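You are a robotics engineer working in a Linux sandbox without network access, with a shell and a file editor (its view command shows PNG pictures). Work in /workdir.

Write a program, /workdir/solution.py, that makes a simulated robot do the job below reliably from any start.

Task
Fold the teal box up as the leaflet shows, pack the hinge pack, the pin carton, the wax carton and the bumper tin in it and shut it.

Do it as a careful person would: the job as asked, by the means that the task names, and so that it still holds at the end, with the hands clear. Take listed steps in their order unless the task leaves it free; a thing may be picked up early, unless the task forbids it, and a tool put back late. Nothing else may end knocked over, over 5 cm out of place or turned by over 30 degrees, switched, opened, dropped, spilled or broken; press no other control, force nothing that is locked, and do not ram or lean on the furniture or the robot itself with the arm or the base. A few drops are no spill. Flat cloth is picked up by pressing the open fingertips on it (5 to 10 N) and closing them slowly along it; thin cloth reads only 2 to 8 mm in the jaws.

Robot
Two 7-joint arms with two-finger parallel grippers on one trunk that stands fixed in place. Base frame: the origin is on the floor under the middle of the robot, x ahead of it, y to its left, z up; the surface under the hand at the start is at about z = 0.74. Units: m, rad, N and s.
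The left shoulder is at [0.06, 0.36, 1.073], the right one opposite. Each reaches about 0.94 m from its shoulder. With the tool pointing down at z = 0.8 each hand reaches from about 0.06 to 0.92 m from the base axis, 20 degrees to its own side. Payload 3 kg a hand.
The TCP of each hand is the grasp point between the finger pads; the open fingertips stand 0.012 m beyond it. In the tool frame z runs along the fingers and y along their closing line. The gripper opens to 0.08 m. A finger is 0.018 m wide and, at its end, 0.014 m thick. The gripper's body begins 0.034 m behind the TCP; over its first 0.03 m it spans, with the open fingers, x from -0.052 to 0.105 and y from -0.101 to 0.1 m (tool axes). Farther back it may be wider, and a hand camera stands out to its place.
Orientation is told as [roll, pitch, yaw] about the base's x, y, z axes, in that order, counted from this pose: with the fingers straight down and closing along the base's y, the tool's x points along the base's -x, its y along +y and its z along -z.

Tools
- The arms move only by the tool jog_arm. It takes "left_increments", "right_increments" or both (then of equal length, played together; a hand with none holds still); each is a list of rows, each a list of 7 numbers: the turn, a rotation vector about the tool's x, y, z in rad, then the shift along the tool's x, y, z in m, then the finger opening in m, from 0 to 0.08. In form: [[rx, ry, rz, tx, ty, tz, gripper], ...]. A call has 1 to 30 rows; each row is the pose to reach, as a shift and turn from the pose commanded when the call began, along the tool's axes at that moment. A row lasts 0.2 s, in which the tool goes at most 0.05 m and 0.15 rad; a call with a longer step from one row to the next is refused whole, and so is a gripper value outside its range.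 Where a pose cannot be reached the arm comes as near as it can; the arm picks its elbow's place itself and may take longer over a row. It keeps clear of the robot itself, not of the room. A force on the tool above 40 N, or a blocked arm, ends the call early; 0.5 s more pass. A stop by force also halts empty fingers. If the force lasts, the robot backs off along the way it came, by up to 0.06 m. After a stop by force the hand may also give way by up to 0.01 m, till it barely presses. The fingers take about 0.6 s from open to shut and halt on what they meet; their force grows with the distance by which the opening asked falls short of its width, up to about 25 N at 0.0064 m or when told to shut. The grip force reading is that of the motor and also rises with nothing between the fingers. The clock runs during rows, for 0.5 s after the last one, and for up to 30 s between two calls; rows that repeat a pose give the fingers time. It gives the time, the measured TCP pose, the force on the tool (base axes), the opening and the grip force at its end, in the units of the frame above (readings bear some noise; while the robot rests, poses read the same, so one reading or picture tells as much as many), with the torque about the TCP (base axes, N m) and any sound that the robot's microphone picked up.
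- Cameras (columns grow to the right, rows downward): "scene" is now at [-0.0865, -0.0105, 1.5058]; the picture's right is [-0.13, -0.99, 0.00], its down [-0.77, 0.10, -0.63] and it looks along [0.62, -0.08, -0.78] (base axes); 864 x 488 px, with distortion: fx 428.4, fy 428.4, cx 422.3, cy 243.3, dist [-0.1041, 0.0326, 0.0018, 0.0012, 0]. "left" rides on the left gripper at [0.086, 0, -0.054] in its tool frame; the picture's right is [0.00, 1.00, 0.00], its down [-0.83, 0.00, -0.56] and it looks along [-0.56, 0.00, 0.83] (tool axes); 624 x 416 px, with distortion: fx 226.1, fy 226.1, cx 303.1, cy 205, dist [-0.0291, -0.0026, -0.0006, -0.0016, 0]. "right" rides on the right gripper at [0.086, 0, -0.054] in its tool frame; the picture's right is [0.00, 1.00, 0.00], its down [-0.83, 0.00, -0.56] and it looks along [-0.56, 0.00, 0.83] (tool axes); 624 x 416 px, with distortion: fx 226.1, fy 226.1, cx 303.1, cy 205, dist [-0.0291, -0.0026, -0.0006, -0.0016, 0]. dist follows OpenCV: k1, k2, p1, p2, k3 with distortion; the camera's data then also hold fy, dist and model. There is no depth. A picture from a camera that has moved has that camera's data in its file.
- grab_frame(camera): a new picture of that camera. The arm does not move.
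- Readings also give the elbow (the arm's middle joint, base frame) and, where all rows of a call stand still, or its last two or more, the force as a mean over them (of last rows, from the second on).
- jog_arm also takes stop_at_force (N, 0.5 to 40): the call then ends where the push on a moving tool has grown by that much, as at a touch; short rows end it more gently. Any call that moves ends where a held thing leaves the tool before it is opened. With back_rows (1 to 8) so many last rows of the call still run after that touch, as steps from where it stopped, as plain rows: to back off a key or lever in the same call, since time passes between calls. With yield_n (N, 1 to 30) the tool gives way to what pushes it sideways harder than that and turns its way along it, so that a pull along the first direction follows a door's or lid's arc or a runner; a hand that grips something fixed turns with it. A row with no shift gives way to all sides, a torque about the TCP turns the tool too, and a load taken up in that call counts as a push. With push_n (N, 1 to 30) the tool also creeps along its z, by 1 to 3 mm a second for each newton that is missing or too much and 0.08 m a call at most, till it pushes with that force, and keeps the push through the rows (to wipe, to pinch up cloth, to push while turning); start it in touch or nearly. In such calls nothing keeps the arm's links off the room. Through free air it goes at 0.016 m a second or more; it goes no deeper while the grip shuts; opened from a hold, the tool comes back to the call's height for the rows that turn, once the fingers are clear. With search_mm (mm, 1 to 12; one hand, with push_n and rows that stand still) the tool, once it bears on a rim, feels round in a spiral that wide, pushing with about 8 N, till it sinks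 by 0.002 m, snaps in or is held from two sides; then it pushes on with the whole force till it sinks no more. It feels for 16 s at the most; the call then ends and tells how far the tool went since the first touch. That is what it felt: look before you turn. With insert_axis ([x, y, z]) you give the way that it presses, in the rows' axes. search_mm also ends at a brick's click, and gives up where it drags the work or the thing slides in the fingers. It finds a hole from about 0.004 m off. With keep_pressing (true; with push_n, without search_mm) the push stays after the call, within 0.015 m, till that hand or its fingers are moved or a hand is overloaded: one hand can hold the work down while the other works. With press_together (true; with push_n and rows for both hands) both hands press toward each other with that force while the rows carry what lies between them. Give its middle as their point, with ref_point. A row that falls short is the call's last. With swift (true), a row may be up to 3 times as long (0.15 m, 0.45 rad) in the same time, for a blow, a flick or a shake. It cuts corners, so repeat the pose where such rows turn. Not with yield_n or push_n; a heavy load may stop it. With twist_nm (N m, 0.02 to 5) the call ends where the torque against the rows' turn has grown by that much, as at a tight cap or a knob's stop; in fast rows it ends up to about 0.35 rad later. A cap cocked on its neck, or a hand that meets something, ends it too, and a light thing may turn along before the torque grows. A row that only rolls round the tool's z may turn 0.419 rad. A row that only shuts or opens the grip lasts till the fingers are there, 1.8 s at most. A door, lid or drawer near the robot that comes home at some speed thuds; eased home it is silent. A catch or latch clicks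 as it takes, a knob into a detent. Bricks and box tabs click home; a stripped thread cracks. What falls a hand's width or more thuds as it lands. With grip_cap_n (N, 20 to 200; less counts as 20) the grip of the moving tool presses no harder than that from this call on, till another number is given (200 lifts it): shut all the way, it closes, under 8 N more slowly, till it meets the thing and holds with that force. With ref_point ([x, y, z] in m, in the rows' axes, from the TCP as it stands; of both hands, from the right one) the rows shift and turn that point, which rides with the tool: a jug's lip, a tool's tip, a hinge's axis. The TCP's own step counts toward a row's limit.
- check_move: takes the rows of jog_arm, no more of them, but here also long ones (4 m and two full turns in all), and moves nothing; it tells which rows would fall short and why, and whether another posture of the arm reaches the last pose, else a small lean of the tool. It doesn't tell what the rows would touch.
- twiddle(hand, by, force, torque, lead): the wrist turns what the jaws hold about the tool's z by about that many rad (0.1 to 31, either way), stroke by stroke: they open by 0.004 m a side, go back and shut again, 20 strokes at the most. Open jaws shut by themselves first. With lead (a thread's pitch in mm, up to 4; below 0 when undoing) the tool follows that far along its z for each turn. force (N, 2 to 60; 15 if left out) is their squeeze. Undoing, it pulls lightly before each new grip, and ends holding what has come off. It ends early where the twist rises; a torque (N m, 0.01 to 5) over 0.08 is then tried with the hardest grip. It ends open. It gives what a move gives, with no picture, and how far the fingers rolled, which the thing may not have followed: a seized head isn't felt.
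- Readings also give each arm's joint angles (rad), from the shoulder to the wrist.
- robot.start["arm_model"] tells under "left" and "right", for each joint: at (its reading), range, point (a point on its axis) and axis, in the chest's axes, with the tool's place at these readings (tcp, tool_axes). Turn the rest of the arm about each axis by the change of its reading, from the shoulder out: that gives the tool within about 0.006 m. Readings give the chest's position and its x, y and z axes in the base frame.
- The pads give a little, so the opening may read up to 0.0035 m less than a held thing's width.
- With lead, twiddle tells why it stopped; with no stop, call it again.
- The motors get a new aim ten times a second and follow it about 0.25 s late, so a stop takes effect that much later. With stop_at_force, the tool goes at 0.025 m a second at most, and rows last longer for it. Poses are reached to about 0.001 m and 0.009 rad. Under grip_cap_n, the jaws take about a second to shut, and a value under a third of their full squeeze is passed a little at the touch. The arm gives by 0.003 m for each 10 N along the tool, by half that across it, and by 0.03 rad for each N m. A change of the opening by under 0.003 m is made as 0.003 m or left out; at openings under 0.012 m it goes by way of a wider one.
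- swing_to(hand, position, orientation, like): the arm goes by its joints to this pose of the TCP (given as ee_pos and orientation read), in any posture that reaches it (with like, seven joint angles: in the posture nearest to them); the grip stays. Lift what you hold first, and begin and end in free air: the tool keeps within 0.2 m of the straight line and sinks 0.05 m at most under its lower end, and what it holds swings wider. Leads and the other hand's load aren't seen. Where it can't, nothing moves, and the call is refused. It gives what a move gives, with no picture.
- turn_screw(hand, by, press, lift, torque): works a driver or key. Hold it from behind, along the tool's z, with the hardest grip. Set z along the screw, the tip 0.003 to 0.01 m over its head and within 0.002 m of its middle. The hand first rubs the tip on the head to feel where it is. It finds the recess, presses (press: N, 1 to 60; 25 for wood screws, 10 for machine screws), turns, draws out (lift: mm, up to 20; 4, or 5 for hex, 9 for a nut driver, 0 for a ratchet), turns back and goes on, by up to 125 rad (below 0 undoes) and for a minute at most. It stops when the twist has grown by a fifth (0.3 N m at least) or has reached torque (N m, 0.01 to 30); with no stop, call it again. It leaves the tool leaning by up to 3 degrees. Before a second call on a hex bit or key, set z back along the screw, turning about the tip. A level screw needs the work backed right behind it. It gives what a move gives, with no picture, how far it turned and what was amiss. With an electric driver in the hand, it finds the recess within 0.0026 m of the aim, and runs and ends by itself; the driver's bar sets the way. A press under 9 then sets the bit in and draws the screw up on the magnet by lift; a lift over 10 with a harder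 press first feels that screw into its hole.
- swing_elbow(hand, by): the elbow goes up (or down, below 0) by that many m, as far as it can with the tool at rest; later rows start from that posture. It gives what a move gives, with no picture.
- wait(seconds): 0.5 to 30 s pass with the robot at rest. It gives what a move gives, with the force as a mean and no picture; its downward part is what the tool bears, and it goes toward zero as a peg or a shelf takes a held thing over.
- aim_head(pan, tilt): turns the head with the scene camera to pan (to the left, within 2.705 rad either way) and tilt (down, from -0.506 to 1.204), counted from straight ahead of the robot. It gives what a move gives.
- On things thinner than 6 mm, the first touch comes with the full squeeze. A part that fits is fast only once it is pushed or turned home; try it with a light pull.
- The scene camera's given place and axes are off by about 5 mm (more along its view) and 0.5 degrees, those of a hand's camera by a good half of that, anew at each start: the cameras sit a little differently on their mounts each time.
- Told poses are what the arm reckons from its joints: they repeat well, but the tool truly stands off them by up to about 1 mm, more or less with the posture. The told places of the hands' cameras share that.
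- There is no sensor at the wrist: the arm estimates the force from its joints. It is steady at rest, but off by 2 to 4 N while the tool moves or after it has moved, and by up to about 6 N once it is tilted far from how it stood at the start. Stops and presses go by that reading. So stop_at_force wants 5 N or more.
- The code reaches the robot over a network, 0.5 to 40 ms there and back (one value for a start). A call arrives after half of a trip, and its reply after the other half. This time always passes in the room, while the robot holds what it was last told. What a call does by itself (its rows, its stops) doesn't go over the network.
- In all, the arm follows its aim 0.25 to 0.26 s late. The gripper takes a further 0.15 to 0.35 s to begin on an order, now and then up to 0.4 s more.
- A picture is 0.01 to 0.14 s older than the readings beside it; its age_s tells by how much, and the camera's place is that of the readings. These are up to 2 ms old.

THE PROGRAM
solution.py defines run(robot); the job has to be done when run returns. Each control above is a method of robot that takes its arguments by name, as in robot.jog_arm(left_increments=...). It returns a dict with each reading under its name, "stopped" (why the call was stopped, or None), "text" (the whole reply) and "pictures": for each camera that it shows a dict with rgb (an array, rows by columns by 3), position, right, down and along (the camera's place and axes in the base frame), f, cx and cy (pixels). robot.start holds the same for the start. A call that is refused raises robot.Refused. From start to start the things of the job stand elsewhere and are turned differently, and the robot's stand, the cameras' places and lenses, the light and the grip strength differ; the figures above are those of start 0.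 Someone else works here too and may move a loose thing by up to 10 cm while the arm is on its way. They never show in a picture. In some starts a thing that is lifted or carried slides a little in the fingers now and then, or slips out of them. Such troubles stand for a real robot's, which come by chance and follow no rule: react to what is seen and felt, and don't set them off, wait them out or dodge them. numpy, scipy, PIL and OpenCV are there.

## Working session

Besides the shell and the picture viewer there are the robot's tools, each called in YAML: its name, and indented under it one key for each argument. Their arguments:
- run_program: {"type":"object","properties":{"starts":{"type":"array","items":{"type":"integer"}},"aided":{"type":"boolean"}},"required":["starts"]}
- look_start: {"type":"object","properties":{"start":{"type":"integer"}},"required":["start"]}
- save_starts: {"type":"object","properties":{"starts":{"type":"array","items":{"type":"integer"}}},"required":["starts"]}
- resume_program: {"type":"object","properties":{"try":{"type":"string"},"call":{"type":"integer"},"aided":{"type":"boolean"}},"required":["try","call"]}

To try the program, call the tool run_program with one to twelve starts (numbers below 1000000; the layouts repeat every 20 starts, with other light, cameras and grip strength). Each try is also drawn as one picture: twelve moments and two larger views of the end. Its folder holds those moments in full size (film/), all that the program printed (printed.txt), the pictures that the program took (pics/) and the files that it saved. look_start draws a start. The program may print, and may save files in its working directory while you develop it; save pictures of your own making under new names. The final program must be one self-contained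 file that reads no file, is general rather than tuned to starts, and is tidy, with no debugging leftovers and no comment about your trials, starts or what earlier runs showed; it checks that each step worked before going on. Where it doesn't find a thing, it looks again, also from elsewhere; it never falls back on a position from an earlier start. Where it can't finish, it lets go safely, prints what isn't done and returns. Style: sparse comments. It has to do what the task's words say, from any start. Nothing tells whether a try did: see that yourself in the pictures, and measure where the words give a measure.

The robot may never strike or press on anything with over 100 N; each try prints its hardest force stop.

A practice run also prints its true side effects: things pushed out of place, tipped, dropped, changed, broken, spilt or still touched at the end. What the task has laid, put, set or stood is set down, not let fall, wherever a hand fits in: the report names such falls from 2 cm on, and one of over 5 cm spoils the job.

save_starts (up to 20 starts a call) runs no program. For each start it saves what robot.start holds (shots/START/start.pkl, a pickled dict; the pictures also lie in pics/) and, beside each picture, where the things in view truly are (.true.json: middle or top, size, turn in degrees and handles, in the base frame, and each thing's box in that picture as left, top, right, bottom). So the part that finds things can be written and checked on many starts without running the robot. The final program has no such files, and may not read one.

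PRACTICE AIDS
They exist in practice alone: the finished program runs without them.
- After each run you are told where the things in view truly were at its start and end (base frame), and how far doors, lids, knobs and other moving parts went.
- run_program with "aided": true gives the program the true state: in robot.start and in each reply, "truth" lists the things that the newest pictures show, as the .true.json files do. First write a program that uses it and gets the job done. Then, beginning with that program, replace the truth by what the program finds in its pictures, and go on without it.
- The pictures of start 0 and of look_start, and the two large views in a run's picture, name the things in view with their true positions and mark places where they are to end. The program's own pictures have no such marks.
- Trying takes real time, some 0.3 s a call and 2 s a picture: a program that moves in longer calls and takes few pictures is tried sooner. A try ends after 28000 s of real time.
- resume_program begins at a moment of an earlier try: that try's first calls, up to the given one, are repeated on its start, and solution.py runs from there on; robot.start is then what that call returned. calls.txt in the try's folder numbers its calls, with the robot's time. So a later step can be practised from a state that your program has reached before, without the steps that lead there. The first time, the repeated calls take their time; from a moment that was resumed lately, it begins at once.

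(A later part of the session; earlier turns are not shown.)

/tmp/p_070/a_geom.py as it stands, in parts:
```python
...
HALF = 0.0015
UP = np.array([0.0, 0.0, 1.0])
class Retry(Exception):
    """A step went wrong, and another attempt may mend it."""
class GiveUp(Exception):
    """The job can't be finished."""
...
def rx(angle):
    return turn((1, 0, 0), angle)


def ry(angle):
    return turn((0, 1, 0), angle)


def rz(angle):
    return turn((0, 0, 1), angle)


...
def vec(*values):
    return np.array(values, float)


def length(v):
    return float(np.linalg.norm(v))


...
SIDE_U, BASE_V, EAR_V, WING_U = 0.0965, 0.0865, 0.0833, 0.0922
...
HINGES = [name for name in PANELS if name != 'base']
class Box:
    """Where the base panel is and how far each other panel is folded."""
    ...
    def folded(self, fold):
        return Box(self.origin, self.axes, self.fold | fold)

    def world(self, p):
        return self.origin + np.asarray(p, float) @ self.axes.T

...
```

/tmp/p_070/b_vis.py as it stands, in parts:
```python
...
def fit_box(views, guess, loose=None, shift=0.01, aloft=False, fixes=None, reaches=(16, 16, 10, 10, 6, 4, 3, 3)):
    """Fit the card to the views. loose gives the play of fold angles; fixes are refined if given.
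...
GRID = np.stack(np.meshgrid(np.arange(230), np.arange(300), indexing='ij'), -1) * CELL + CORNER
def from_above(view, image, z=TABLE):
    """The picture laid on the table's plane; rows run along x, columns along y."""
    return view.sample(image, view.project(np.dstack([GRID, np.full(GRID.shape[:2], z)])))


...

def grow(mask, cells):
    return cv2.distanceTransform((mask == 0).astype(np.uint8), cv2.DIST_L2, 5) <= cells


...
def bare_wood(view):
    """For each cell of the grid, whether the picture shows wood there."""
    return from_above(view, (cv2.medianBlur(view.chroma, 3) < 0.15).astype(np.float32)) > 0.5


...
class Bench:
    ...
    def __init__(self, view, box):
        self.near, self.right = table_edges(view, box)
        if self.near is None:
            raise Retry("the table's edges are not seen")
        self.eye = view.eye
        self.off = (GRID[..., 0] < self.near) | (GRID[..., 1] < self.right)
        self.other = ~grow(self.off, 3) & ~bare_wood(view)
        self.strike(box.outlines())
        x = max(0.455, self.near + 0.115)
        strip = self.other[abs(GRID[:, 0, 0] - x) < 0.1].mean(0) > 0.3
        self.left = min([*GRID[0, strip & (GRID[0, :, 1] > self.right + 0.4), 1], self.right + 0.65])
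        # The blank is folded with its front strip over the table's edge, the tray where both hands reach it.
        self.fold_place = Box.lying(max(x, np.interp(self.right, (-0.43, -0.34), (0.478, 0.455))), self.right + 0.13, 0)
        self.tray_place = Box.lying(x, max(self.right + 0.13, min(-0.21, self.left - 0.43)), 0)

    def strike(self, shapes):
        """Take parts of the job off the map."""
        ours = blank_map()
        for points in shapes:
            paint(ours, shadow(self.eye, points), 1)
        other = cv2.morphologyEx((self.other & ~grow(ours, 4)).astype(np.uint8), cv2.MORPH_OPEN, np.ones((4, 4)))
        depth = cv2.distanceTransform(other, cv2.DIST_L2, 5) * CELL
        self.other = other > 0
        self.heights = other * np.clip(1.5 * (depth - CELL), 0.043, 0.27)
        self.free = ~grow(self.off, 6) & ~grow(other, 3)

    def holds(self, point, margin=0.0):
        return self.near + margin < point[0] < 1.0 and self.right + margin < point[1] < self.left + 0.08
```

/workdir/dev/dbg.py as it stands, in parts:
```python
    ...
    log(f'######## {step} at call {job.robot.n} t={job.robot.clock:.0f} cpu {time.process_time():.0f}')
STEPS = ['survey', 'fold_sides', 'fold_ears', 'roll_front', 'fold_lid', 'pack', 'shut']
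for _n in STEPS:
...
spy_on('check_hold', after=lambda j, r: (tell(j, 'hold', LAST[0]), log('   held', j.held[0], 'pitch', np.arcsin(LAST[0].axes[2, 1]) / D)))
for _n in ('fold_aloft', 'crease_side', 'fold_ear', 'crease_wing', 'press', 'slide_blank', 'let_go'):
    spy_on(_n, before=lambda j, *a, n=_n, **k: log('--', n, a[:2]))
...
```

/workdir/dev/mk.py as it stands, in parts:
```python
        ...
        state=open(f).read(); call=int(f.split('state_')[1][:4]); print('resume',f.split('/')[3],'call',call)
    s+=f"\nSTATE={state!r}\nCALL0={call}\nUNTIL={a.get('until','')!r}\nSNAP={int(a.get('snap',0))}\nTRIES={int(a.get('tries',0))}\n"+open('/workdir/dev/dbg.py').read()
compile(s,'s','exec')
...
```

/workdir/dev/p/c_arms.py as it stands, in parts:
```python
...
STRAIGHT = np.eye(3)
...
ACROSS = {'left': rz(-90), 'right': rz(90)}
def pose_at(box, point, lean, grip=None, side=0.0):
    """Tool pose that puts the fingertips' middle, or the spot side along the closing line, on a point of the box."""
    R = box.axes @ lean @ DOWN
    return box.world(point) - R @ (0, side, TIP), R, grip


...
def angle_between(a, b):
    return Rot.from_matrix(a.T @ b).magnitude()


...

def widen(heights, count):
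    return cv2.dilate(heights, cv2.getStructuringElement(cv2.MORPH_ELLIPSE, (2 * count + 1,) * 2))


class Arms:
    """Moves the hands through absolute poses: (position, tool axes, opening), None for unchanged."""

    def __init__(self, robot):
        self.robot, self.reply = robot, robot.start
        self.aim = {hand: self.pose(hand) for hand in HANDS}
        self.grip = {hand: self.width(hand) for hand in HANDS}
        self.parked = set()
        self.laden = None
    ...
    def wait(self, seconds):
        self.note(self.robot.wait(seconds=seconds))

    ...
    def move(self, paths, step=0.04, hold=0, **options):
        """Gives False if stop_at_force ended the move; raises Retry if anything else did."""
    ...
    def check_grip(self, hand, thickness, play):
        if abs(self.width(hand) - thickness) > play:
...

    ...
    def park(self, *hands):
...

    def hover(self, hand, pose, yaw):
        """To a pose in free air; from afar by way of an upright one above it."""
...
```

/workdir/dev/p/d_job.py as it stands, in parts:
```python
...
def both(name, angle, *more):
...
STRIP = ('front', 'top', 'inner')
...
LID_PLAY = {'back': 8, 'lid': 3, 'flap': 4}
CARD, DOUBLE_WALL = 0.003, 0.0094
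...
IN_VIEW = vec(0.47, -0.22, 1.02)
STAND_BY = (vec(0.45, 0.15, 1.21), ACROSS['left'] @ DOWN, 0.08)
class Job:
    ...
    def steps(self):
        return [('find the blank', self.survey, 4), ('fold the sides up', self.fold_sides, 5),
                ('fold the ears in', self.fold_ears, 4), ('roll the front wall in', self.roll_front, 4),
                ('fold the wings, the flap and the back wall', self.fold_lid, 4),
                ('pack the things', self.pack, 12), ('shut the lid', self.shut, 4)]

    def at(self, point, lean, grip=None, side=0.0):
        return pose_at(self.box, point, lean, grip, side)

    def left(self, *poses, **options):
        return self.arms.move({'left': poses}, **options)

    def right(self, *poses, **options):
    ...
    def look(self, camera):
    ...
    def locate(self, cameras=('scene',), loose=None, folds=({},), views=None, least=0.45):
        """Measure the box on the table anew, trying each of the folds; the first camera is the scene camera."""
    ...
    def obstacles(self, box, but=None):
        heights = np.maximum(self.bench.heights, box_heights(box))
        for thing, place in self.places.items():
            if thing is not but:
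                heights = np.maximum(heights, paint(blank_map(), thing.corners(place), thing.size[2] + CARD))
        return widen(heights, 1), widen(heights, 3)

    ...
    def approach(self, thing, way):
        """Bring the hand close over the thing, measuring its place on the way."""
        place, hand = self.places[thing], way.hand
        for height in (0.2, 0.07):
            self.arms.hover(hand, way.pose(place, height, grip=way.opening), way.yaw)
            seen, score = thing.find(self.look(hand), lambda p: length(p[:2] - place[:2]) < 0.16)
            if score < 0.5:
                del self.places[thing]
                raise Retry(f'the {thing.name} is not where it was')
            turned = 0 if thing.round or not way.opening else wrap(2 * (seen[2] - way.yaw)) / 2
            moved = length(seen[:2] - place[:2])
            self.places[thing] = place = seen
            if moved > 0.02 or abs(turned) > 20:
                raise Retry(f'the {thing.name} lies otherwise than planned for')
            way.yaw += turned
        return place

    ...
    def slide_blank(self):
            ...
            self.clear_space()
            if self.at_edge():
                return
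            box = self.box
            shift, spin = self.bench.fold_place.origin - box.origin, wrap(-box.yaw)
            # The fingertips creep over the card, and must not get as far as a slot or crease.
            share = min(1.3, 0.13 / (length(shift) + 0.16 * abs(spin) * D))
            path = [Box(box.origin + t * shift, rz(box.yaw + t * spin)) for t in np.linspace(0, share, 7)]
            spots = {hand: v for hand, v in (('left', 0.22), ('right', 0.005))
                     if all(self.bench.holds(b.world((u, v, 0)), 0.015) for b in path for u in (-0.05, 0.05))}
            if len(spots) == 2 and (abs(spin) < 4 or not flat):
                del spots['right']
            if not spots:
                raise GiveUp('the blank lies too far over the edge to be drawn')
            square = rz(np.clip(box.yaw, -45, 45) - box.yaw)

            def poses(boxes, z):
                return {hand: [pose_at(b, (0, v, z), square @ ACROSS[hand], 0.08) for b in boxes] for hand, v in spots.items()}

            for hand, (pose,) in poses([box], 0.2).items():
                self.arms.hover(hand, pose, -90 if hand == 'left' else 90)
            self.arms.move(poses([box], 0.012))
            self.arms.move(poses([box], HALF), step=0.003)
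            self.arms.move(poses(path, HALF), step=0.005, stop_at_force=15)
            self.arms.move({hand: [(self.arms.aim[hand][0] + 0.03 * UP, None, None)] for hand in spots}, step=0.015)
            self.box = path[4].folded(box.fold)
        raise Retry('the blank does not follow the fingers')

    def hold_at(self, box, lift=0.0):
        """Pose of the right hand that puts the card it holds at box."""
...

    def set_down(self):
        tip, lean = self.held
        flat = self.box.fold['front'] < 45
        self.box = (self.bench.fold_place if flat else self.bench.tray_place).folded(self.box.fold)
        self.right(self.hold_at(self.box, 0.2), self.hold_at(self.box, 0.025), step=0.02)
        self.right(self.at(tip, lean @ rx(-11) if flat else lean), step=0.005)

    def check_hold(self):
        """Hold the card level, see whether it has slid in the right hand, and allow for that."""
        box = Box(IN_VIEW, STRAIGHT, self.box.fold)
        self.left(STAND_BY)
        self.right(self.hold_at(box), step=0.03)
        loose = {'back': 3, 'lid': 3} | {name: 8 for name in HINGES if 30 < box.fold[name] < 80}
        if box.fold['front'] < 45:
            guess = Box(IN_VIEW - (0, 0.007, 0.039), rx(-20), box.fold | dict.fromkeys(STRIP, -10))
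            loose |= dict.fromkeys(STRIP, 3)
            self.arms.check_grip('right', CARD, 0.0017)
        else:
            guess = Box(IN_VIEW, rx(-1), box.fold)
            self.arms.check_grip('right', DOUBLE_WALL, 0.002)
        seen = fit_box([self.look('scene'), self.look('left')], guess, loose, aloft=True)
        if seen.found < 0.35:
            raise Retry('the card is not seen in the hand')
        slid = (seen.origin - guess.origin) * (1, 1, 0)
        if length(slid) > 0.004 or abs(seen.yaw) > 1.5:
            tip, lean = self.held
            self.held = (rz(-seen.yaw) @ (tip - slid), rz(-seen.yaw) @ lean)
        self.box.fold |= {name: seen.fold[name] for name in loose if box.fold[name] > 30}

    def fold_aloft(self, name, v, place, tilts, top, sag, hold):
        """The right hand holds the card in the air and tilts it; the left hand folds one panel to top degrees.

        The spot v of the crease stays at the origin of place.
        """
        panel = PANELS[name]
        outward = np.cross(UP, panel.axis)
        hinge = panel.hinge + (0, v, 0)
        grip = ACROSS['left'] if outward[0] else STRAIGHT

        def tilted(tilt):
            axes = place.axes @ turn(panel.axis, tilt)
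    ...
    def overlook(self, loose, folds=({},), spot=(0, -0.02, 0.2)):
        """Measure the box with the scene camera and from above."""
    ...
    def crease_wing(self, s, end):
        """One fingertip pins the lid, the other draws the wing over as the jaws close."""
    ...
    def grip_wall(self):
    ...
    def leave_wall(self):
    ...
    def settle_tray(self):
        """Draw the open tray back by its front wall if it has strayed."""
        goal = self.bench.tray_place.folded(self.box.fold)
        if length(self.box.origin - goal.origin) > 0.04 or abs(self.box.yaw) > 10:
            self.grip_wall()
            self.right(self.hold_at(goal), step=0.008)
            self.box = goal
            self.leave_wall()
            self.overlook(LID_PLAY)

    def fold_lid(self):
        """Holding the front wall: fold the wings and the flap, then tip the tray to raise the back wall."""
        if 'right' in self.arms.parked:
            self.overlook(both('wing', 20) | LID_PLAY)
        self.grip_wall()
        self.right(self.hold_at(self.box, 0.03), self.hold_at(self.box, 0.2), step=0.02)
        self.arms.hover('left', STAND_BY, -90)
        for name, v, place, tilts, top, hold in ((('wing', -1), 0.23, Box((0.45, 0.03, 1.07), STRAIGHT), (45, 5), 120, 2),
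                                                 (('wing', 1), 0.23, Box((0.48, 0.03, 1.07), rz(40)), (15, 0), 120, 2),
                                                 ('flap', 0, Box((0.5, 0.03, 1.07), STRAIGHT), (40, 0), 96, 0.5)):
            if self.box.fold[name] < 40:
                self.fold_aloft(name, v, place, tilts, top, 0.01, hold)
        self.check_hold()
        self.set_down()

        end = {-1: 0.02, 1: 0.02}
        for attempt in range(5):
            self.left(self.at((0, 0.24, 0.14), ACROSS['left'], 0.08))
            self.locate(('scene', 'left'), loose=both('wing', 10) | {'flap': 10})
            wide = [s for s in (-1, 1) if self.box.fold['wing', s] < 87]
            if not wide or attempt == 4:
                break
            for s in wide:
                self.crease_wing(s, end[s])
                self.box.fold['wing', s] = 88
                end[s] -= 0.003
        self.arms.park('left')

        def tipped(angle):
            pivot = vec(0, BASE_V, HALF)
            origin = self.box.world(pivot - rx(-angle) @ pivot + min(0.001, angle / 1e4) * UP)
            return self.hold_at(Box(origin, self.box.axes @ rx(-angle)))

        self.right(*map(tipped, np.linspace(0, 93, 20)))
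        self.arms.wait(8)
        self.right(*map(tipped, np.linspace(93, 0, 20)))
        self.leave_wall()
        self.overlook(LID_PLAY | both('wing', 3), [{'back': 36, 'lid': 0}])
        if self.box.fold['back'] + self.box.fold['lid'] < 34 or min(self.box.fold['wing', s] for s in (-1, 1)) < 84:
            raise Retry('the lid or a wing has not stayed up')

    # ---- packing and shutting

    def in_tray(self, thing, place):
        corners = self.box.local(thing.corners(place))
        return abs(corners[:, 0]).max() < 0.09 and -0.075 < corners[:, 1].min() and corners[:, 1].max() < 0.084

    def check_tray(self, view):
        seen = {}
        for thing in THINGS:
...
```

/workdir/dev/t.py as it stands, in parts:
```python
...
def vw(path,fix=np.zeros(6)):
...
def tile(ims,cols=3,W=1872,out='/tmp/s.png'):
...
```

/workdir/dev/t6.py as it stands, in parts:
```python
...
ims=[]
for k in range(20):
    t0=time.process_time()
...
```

```bash
cd /workdir; grep -E "^-- (take|put)|^bench" runs/072_start110/log.txt | cut -c1-130; cat > /tmp/m.py <<'EOF'
exec(open('/workdir/dev/t.py').read())
import zlib,base64
ims=[]
for run in sys.argv[1:]:
    f=sorted(glob.glob(f'/workdir/runs/{run}/state_*_fold_sides.txt'))[0]
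    st=pickle.loads(zlib.decompress(base64.b64decode(open(f).read())))
    n=int(f.split('state_')[1][:4])
    view=vw(sorted(glob.glob(f'/workdir/runs/{run}/pics/*_scene.png'))[1],st['fixes']['scene'])
    im=np.stack([from_above(view,view.rgb[...,i].copy()) for i in range(3)],-1)
    im=(255*(im/255.)**0.7).astype(np.uint8)
    raw=im.copy()
    b=st['bench']; im[b['heights']>0,0]=255; im[~b['free'],2]=np.minimum(255,im[~b['free'],2].astype(int)+60)
    for i in (raw,im): ims.append(np.ascontiguousarray(cv2.resize(i[20:,40:260],None,fx=3,fy=3)[::-1,::-1]))
tile(ims,2,1500)
EOF
python /tmp/m.py 072_start110 072_start109
```

```text
bench 0.21155911715068293 -0.4363405849138962 0.15200000000000002
-- take bumper tin right c=0.0 yaw=90 lean=0 op=0.066 [0.5857 0.0544 0.    ]
-- take bumper tin right c=0.0 yaw=90 lean=0 op=0.066 [0.527  0.0814 0.    ]
-- put bumper tin right yaw=90 [ 0.724 -0.028  0.   ] 0.045 0
-- take hinge pack right c=0.0 yaw=62 lean=0 op=0.068 [ 0.6271 -0.0342 62.    ]
-- put hinge pack right yaw=0 [ 0.76  -0.124  0.   ] 0.045 0
-- take wax carton right c=0.0 yaw=50 lean=0 op=0.050 [ 0.6555 -0.179  50.    ]
-- put wax carton right yaw=90 [ 0.712 -0.232 90.   ] 0.045 0
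-- take bumper tin right c=0.0 yaw=90 lean=0 op=0.066 [ 0.724 -0.028 90.   ]
-- take bumper tin right c=0.0 yaw=90 lean=0 op=0.066 [ 0.7237 -0.0294  0.    ]
-- take bumper tin right c=0.0 yaw=90 lean=0 op=0.066 [ 0.7167 -0.0744  0.    ]
-- put bumper tin right yaw=90 [ 0.4215 -0.3186  0.74  ] 0.075 0.003
-- take wax carton right c=0.0 yaw=90 lean=0 op=0.050 [ 0.712 -0.232 90.   ]
-- put wax carton right yaw=90 [ 0.4174 -0.2461  0.74  ] 0.075 0.003
-- take pin carton right c=0.0 yaw=110 lean=0 op=0.060 [  0.6952   0.0598 110.    ]
-- put pin carton right yaw=90 [ 0.4912 -0.3128  0.74  ] 0.075 0.003
-- take hinge pack right c=0.1 yaw=0 lean=0 op=0.068 [ 0.76  -0.124  0.   ]
-- put hinge pack right yaw=90 [ 0.4891 -0.239   0.74  ] 0.075 0.003
```

View /tmp/s.png

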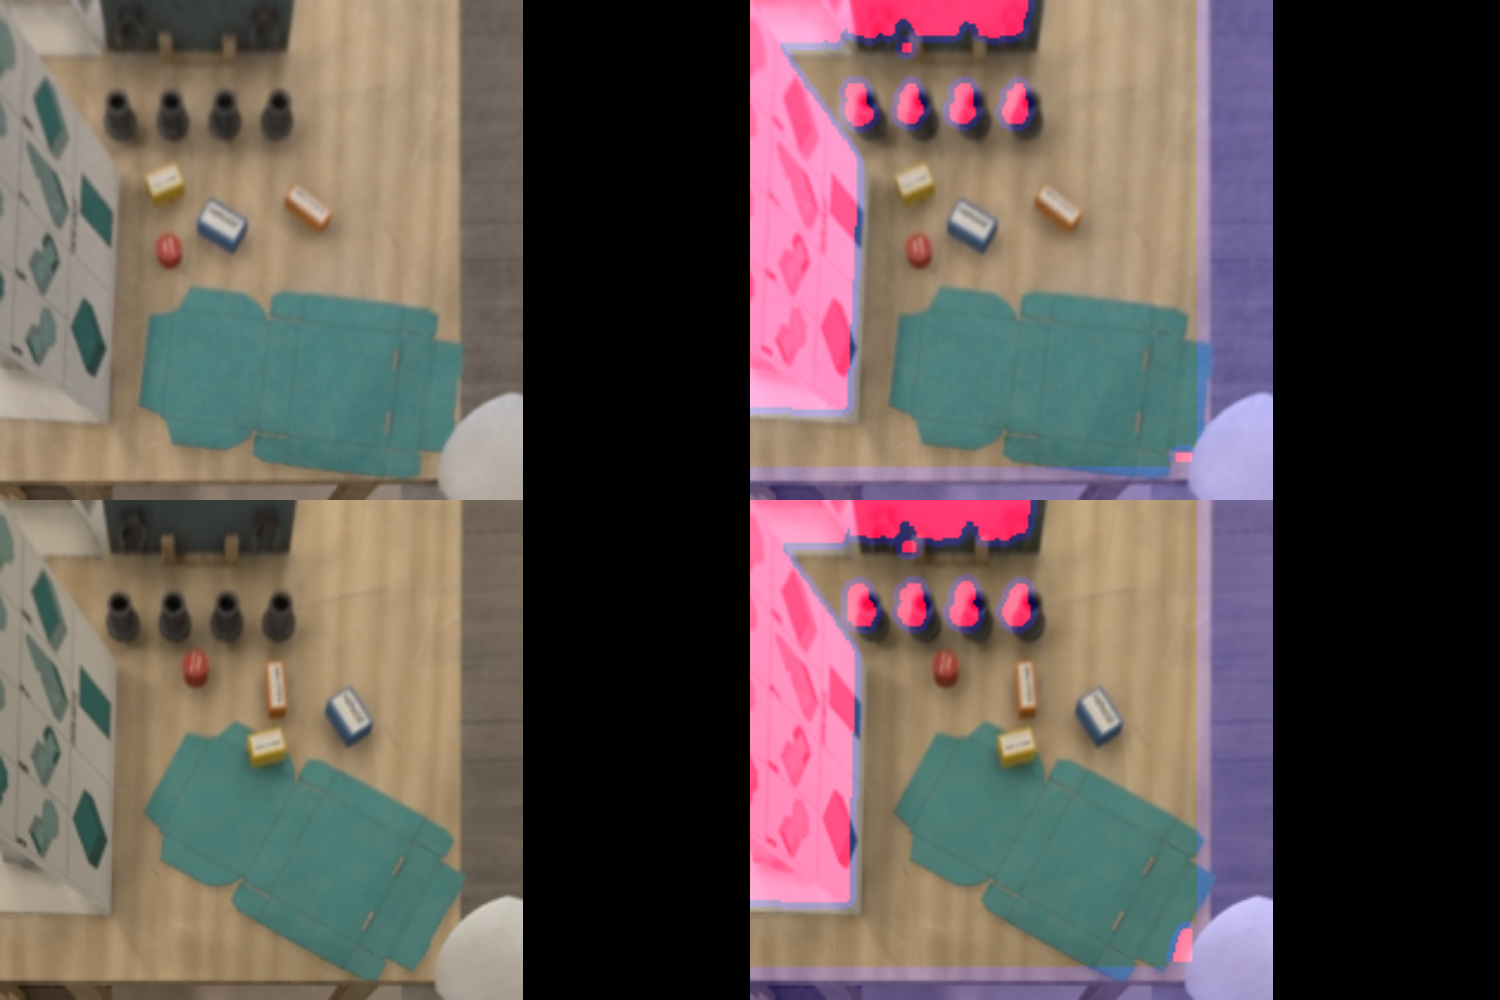

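```bash
cd /workdir; python - <<'EOF'
p='dev/p/b_vis.py'
s=open(p).read()
def sub(old,new):
    global s
    assert s.count(old)==1,(s.count(old),old)
    s=s.replace(old,new)
def span(a,b,new):
    global s
    i=s.index(a); j=s.index(b,i)
    s=s[:i]+new+s[j:]
sub("cv2.MORPH_OPEN, np.ones((4, 4)))","cv2.MORPH_OPEN, disc(2))")
sub("def grow(mask, cells):","def disc(cells):\n    return cv2.getStructuringElement(cv2.MORPH_ELLIPSE, (2 * cells + 1,) * 2)\n\n\ndef grow(mask, cells):")
sub("""        self.other = ~grow(self.off, 3) & ~bare_wood(view)
""","""        wood, light = bare_wood(view) & ~self.off, from_above(view, view.rgb[..., 0].copy())
        self.other = ~grow(self.off, 3) & (~wood | (light < 0.5 * np.median(light[wood & (GRID[..., 1] < 0.2)])))
""")
open(p,'w').write(s)

p='dev/p/c_arms.py'
s=open(p).read()
span("def widen(heights, count):","class Arms:","")
open(p,'w').write(s)

p='dev/p/d_job.py'
s=open(p).read()
sub("return widen(heights, 1), widen(heights, 3)","return cv2.dilate(heights, disc(1)), cv2.dilate(heights, disc(3))")
sub("""        for height in (0.2, 0.07):
            self.arms.hover(hand, way.pose(place, height""","""        for height, play in ((0.2, 0.02), (0.07, 0.008)):
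            self.arms.hover(hand, way.pose(place, height""")
sub("if moved > 0.02 or abs(turned) > 20:","if moved > play or abs(turned) > 20:")

# sliding
span("            spots = {hand: v for hand, v in (('left', 0.22)","            self.arms.move({hand: [(self.arms.aim[hand][0] + 0.03 * UP",
'''            # The right hand leans, because its wrist would lie straight this near to its shoulder.
            spots = {hand: (vec(0, v, z), lean) for hand, v, z, lean in
                     (('left', 0.22, 0, ACROSS['left']), ('right', 0.005, 0.002, ry(15)))
                     if all(self.bench.holds(b.world((0, v, 0)), 0.06) for b in path)}
            if len(spots) == 2 and (abs(spin) < 4 or not flat):
                del spots['right']
            if not spots:
                raise GiveUp('the blank lies too far over the edge to be drawn')
            square = rz(np.clip(box.yaw, -45, 45) - box.yaw)

            def poses(boxes, z):
                return {hand: [pose_at(b, spot + z * UP, square @ lean, 0.08) for b in boxes]
                        for hand, (spot, lean) in spots.items()}

            for hand, (pose,) in poses([box], 0.2).items():
                self.arms.hover(hand, pose, -90 if hand == 'left' else 0)
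            self.arms.move(poses([box], 0.012))
            self.arms.move(poses([box], HALF), step=0.003)
            self.arms.move(poses(path, HALF), step=0.005, stop_at_force=15)
''')

# setting down, checking the hold
span("    def set_down(self):","    def fold_aloft(",
'''    def set_down(self):
        tip, lean = self.held
        flat = self.box.fold['front'] < 45
        self.box = (self.bench.fold_place if flat else self.bench.tray_place).folded(self.box.fold)
        rest = self.at(tip, lean @ rx(-11) if flat else lean)
        self.right(self.hold_at(self.box, 0.2), self.hold_at(self.box, 0.06), step=0.02)
        self.right(self.hold_at(self.box, 0.025), rest, step=0.005, stop_at_force=12)
        if length(self.arms.aim['right'][0] - rest[0]) > 0.004:
            self.held = None
            raise Retry('the card met the table too soon')

    def check_hold(self):
        """Hold the card level, see whether it has slid in the right hand, and allow for that."""
        box = Box(IN_VIEW, STRAIGHT, self.box.fold)
        self.left(STAND_BY)
        self.right(self.hold_at(box), step=0.03)
        loose = {'back': 3, 'lid': 3} | {name: 8 for name in HINGES if 30 < box.fold[name] < 80}
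        flat = box.fold['front'] < 45
        if flat:
            guess = Box(IN_VIEW - (0, 0.007, 0.039), rx(-20), box.fold | dict.fromkeys(STRIP, -10))
            loose |= dict.fromkeys(STRIP, 3)
            self.arms.check_grip('right', CARD, 0.0017)
        else:
            guess = Box(IN_VIEW, rx(-1), box.fold)
            self.arms.check_grip('right', DOUBLE_WALL, 0.002)
        seen = fit_box([self.look('scene'), self.look('left')], guess, loose, aloft=True)
        if seen.found < 0.35:
            raise Retry('the card is not seen in the hand')
        self.box.fold |= {name: seen.fold[name] for name in loose if box.fold[name] > 30}
        # The flat blank droops, so only a slide in its own plane can be told.
        slid = (seen.origin - guess.origin) * (1, 1, not flat)
        turned = rz(seen.yaw) if flat else seen.axes @ guess.axes.T
        twist = angle_between(turned, STRAIGHT) / D
        if length(slid) > 0.005 or twist > 2:
            tip, lean = self.held
            self.held = (turned.T @ (tip - slid), turned.T @ lean)
        if length(slid) > 0.012 or twist > 5:
            raise Retry('the card has slid in the hand')

''')

# the lid in two steps
span("    def fold_lid(self):","        self.grip_wall()\n        self.right(self.hold_at(self.box, 0.03)",
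'''    def fold_lid(self):
        """Holding the tray by its front wall, fold the wings and the flap up."""
        if 'right' in self.arms.parked:
            self.overlook(both('wing', 20) | LID_PLAY | {'flap': 20})
''')
span("        self.grip_wall()\n        self.right(self.hold_at(self.box, 0.03)","    # ---- packing and shutting",
'''        self.grip_wall()
        self.right(self.hold_at(self.box, 0.03), self.hold_at(self.box, 0.2), step=0.02)
        self.arms.hover('left', STAND_BY, -90)
        for name, v, place, tilts, top, hold in ((('wing', -1), 0.23, Box((0.45, 0.03, 1.07), STRAIGHT), (45, 5), 120, 2),
                                                 (('wing', 1), 0.23, Box((0.48, 0.03, 1.07), rz(40)), (15, 0), 120, 2),
                                                 ('flap', 0, Box((0.5, 0.03, 1.07), STRAIGHT), (40, 0), 96, 0.5)):
            if self.box.fold[name] < 40:
                self.fold_aloft(name, v, place, tilts, top, 0.01, hold)
        self.check_hold()
        self.set_down()

        for attempt in range(5):
            self.left(self.at((0, 0.24, 0.14), ACROSS['left'], 0.08))
            self.locate(('scene', 'left'), loose=both('wing', 10) | {'flap': 10})
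            wide = [s for s in (-1, 1) if self.box.fold['wing', s] < (87 if attempt < 4 else 84)]
            if not wide and self.box.fold['flap'] > 35:
                self.arms.park('left')
                return
            for s in wide:
                self.crease_wing(s, 0.02 - 0.003 * min(attempt, 3))
                self.box.fold['wing', s] = 88
        raise Retry('the flap or a wing does not stay up')

    def raise_back(self):
        """Tip the tray over its back edge, so that the table bends the back wall up."""
        def tipped(angle):
            pivot = vec(0, BASE_V, HALF)
            origin = self.box.world(pivot - rx(-angle) @ pivot + min(0.001, angle / 1e4) * UP)
            return self.hold_at(Box(origin, self.box.axes @ rx(-angle)))

        if not self.held:
            self.overlook(LID_PLAY, [{'back': 0, 'lid': 0}, {'back': 36, 'lid': 0}])
            self.settle_tray()
            self.grip_wall()
        self.right(*map(tipped, np.linspace(0, 93, 20)))
        self.arms.wait(8)
        self.right(*map(tipped, np.linspace(93, 0, 20)))
        self.leave_wall()
        self.overlook(LID_PLAY, [{'back': 36, 'lid': 0}])
        if self.box.fold['back'] + self.box.fold['lid'] < 27:
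            raise Retry('the back wall has not stayed up')

''')
span("        return [('find the blank'","    def at(self",
'''        return [('find the blank', self.survey, 4),
                ('fold the sides up', self.fold_sides, 8),
                ('fold the ears in', self.fold_ears, 4),
                ('roll the front wall in', self.roll_front, 5),
                ('fold the wings and the flap', self.fold_lid, 8),
                ('raise the back wall', self.raise_back, 4),
                ('pack the things', self.pack, 16),
                ('shut the lid', self.shut, 4)]

''')
open(p,'w').write(s)
p='dev/dbg.py'
s=open(p).read()
sub("'fold_lid', 'pack'","'fold_lid', 'raise_back', 'pack'")
sub("('fold_aloft', 'crease_side',","('nudge', 'settle_tray', 'fold_aloft', 'crease_side',")
open(p,'w').write(s)
EOF
sed -i 's/for k in range(20):/for k in range(int(sys.argv[1]), int(sys.argv[1]) + 20):/' dev/t6.py
python dev/t6.py 20 2>&1 | grep -E "NUDGE|FAIL|^[0-9]|c[1-9]\.|Error|line" | cut -c1-150 | grep -v "^[0-9]"; python dev/t6.py 0 2>&1 | grep -E "NUDGE|FAIL|^[0-9]|c[1-9]\.|Error|line" | cut -c1-150 | grep -v "^[0-9]"
```

```text
     pack: t 0.1 wax r c0.0 y90 l0 h0.075; pin r c0.0 y118 l0 h0.075; hin r c0.7 y87 l0 h0.075; bum l c1.7 y-135 l0 h0.220
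NUDGE wax carton
FAIL n
NUDGE wax carton
NUDGE wax carton
NUDGE wax carton
NUDGE wax carton
NUDGE wax carton
NUDGE wax carton
NUDGE wax carton
NUDGE wax carton
NUDGE wax carton
NUDGE wax carton
FAIL things are still in the way
NUDGE bumper tin
FAIL n
     pack: t 0.1 bum r c0.0 y90 l0 h0.075; hin r c0.0 y112 l0 h0.075; wax r c0.1 y140 l0 h0.075; pin l c2.7 y-105 l30 h0.045; pin l c0.3 y0 l0 h0.150
     pack: t 0.1 hin r c0.0 y90 l0 h0.075; bum r c0.1 y30 l0 h0.075; wax r c0.1 y0 l0 h0.075; pin r c1.6 y113 l10 h0.045; pin r c0.7 y90 l0 h0.075
     pack: t 0.1 wax r c0.0 y90 l0 h0.075; pin r c0.0 y103 l0 h0.075; hin r c1.5 y110 l0 h0.075; bum r c2.2 y105 l0 h0.075
     pack: t 0.1 hin r c0.0 y90 l0 h0.075; bum r c0.0 y135 l0 h0.075; pin l c0.2 y-138 l0 h0.150; wax l c2.4 y-108 l0 h0.220
     pack: t 0.1 wax r c0.0 y90 l0 h0.075; pin r c0.0 y117 l0 h0.075; hin r c2.2 y88 l0 h0.075; bum l c2.5 y-165 l0 h0.220
NUDGE wax carton
FAIL n
     hinge pack right c1.5 52 0 0.068 [ 0.752 -0.002 52.   ] [ 0.784 -0.268 90.   ] 90 0.045
     pin carton right c1.6 125 10 0.06 [  0.708  -0.139 125.   ] [ 0.82  -0.304 90.   ] 90 0.045
     pack: t 0.1 wax r c0.0 y90 l0 h0.075; pin r c0.0 y103 l0 h0.075; hin r c1.5 y107 l0 h0.075; bum r c2.2 y45 l0 h0.075
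     pack: t 0.2 pin r c0.0 y62 l0 h0.075; hin r c0.1 y23 l0 h0.075; wax l c1.8 y0 l0 h0.220; bum r c0.2 y195 l10 h0.045; bum r c0.0 y90 l0 h0.075
     pack: t 0.2 hin r c0.0 y85 l0 h0.075; bum r c0.0 y135 l0 h0.075; pin l c0.2 y-138 l0 h0.150; wax l c2.5 y-108 l10 h0.045; wax l c0.3 y-180 l0 h0.
```

View /tmp/s2.png

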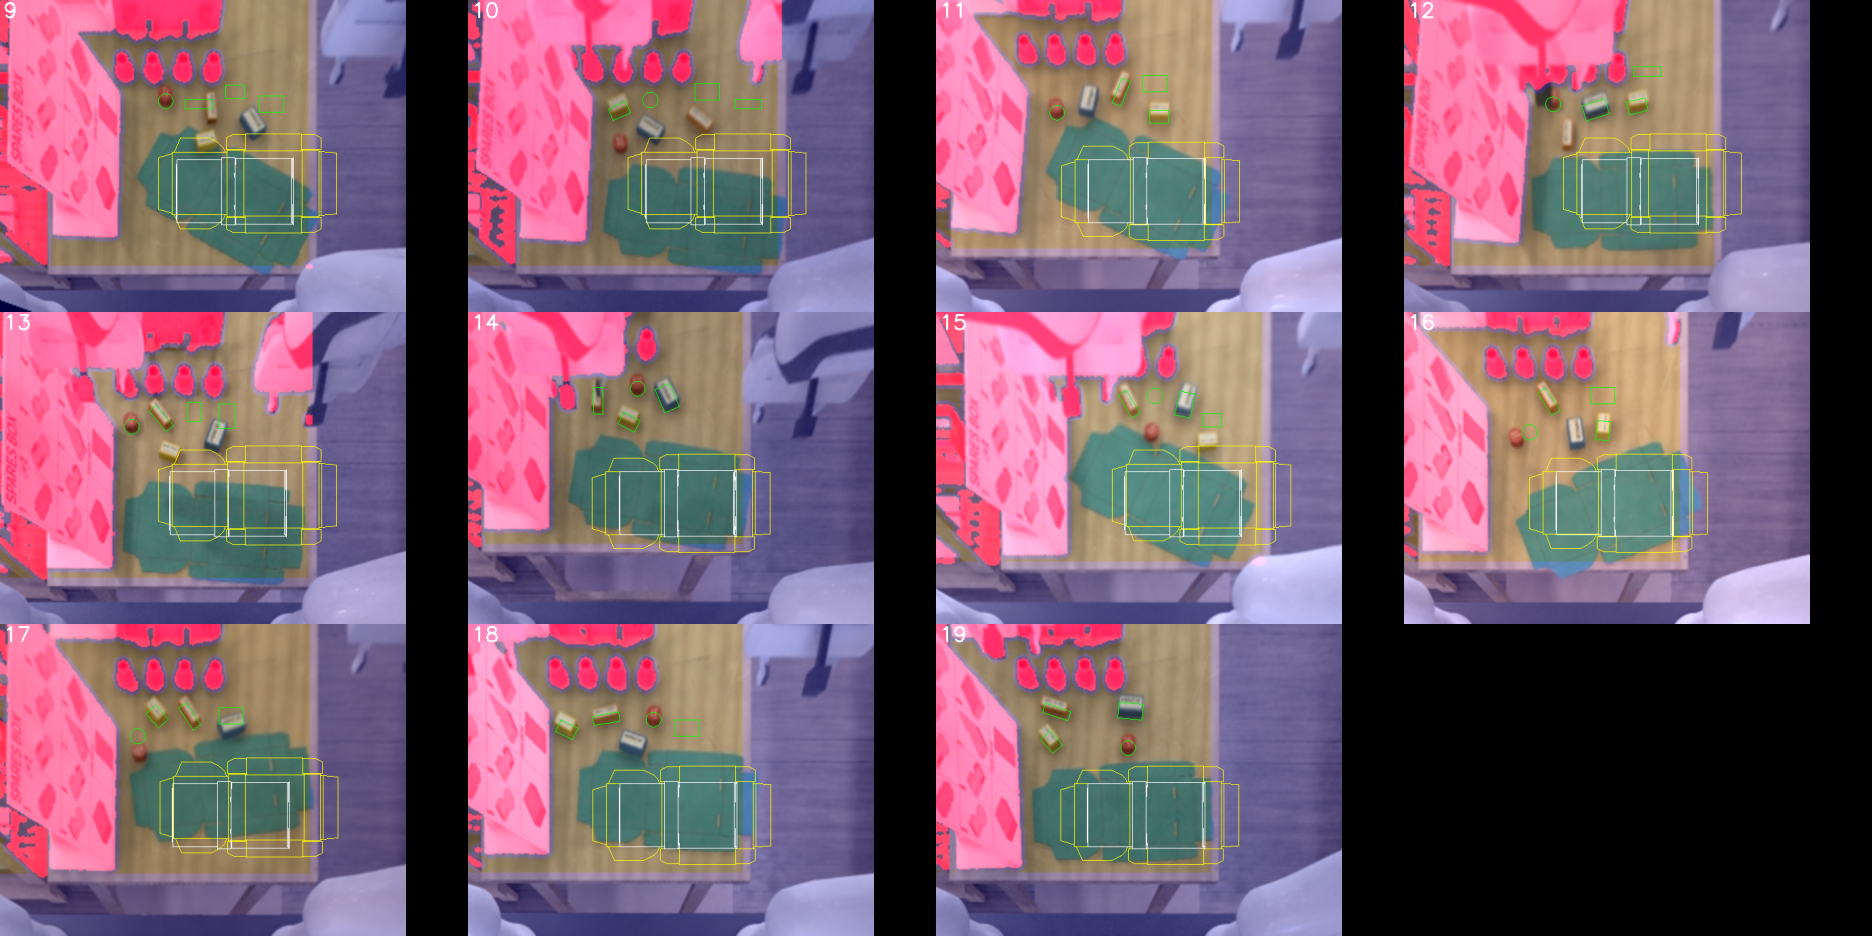

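```bash
cd /workdir && ls && wc -l dev/p/*.py && cat dev/mk.py
```

```text
dev
pics
runs
shots
solution.py
start0
  173 dev/p/a_geom.py
  402 dev/p/b_vis.py
  225 dev/p/c_arms.py
  920 dev/p/d_job.py
 1720 total
"""mk.py [final] [from=RUN:STEP[:k]] [until=STEP] [tries=N]"""
import sys,glob
a=dict(x.split('=') if '=' in x else (x,1) for x in sys.argv[1:])
s=''.join(open(f).read() for f in sorted(glob.glob('/workdir/dev/p/*.py')))
if 'final' not in a:
    state,call='',0
    if 'from' in a:
        run,step,*k=a['from'].split(':')
        f=sorted(glob.glob(f'/workdir/runs/{run}*/state_*_{step}.txt'))[int(k[0]) if k else 0]
        state=open(f).read(); call=int(f.split('state_')[1][:4]); print('resume',f.split('/')[3],'call',call)
    s+=f"\nSTATE={state!r}\nCALL0={call}\nUNTIL={a.get('until','')!r}\nSNAP={int(a.get('snap',0))}\nTRIES={int(a.get('tries',0))}\n"+open('/workdir/dev/dbg.py').read()
compile(s,'s','exec')
open('/workdir/solution.py','w').write(s)
```

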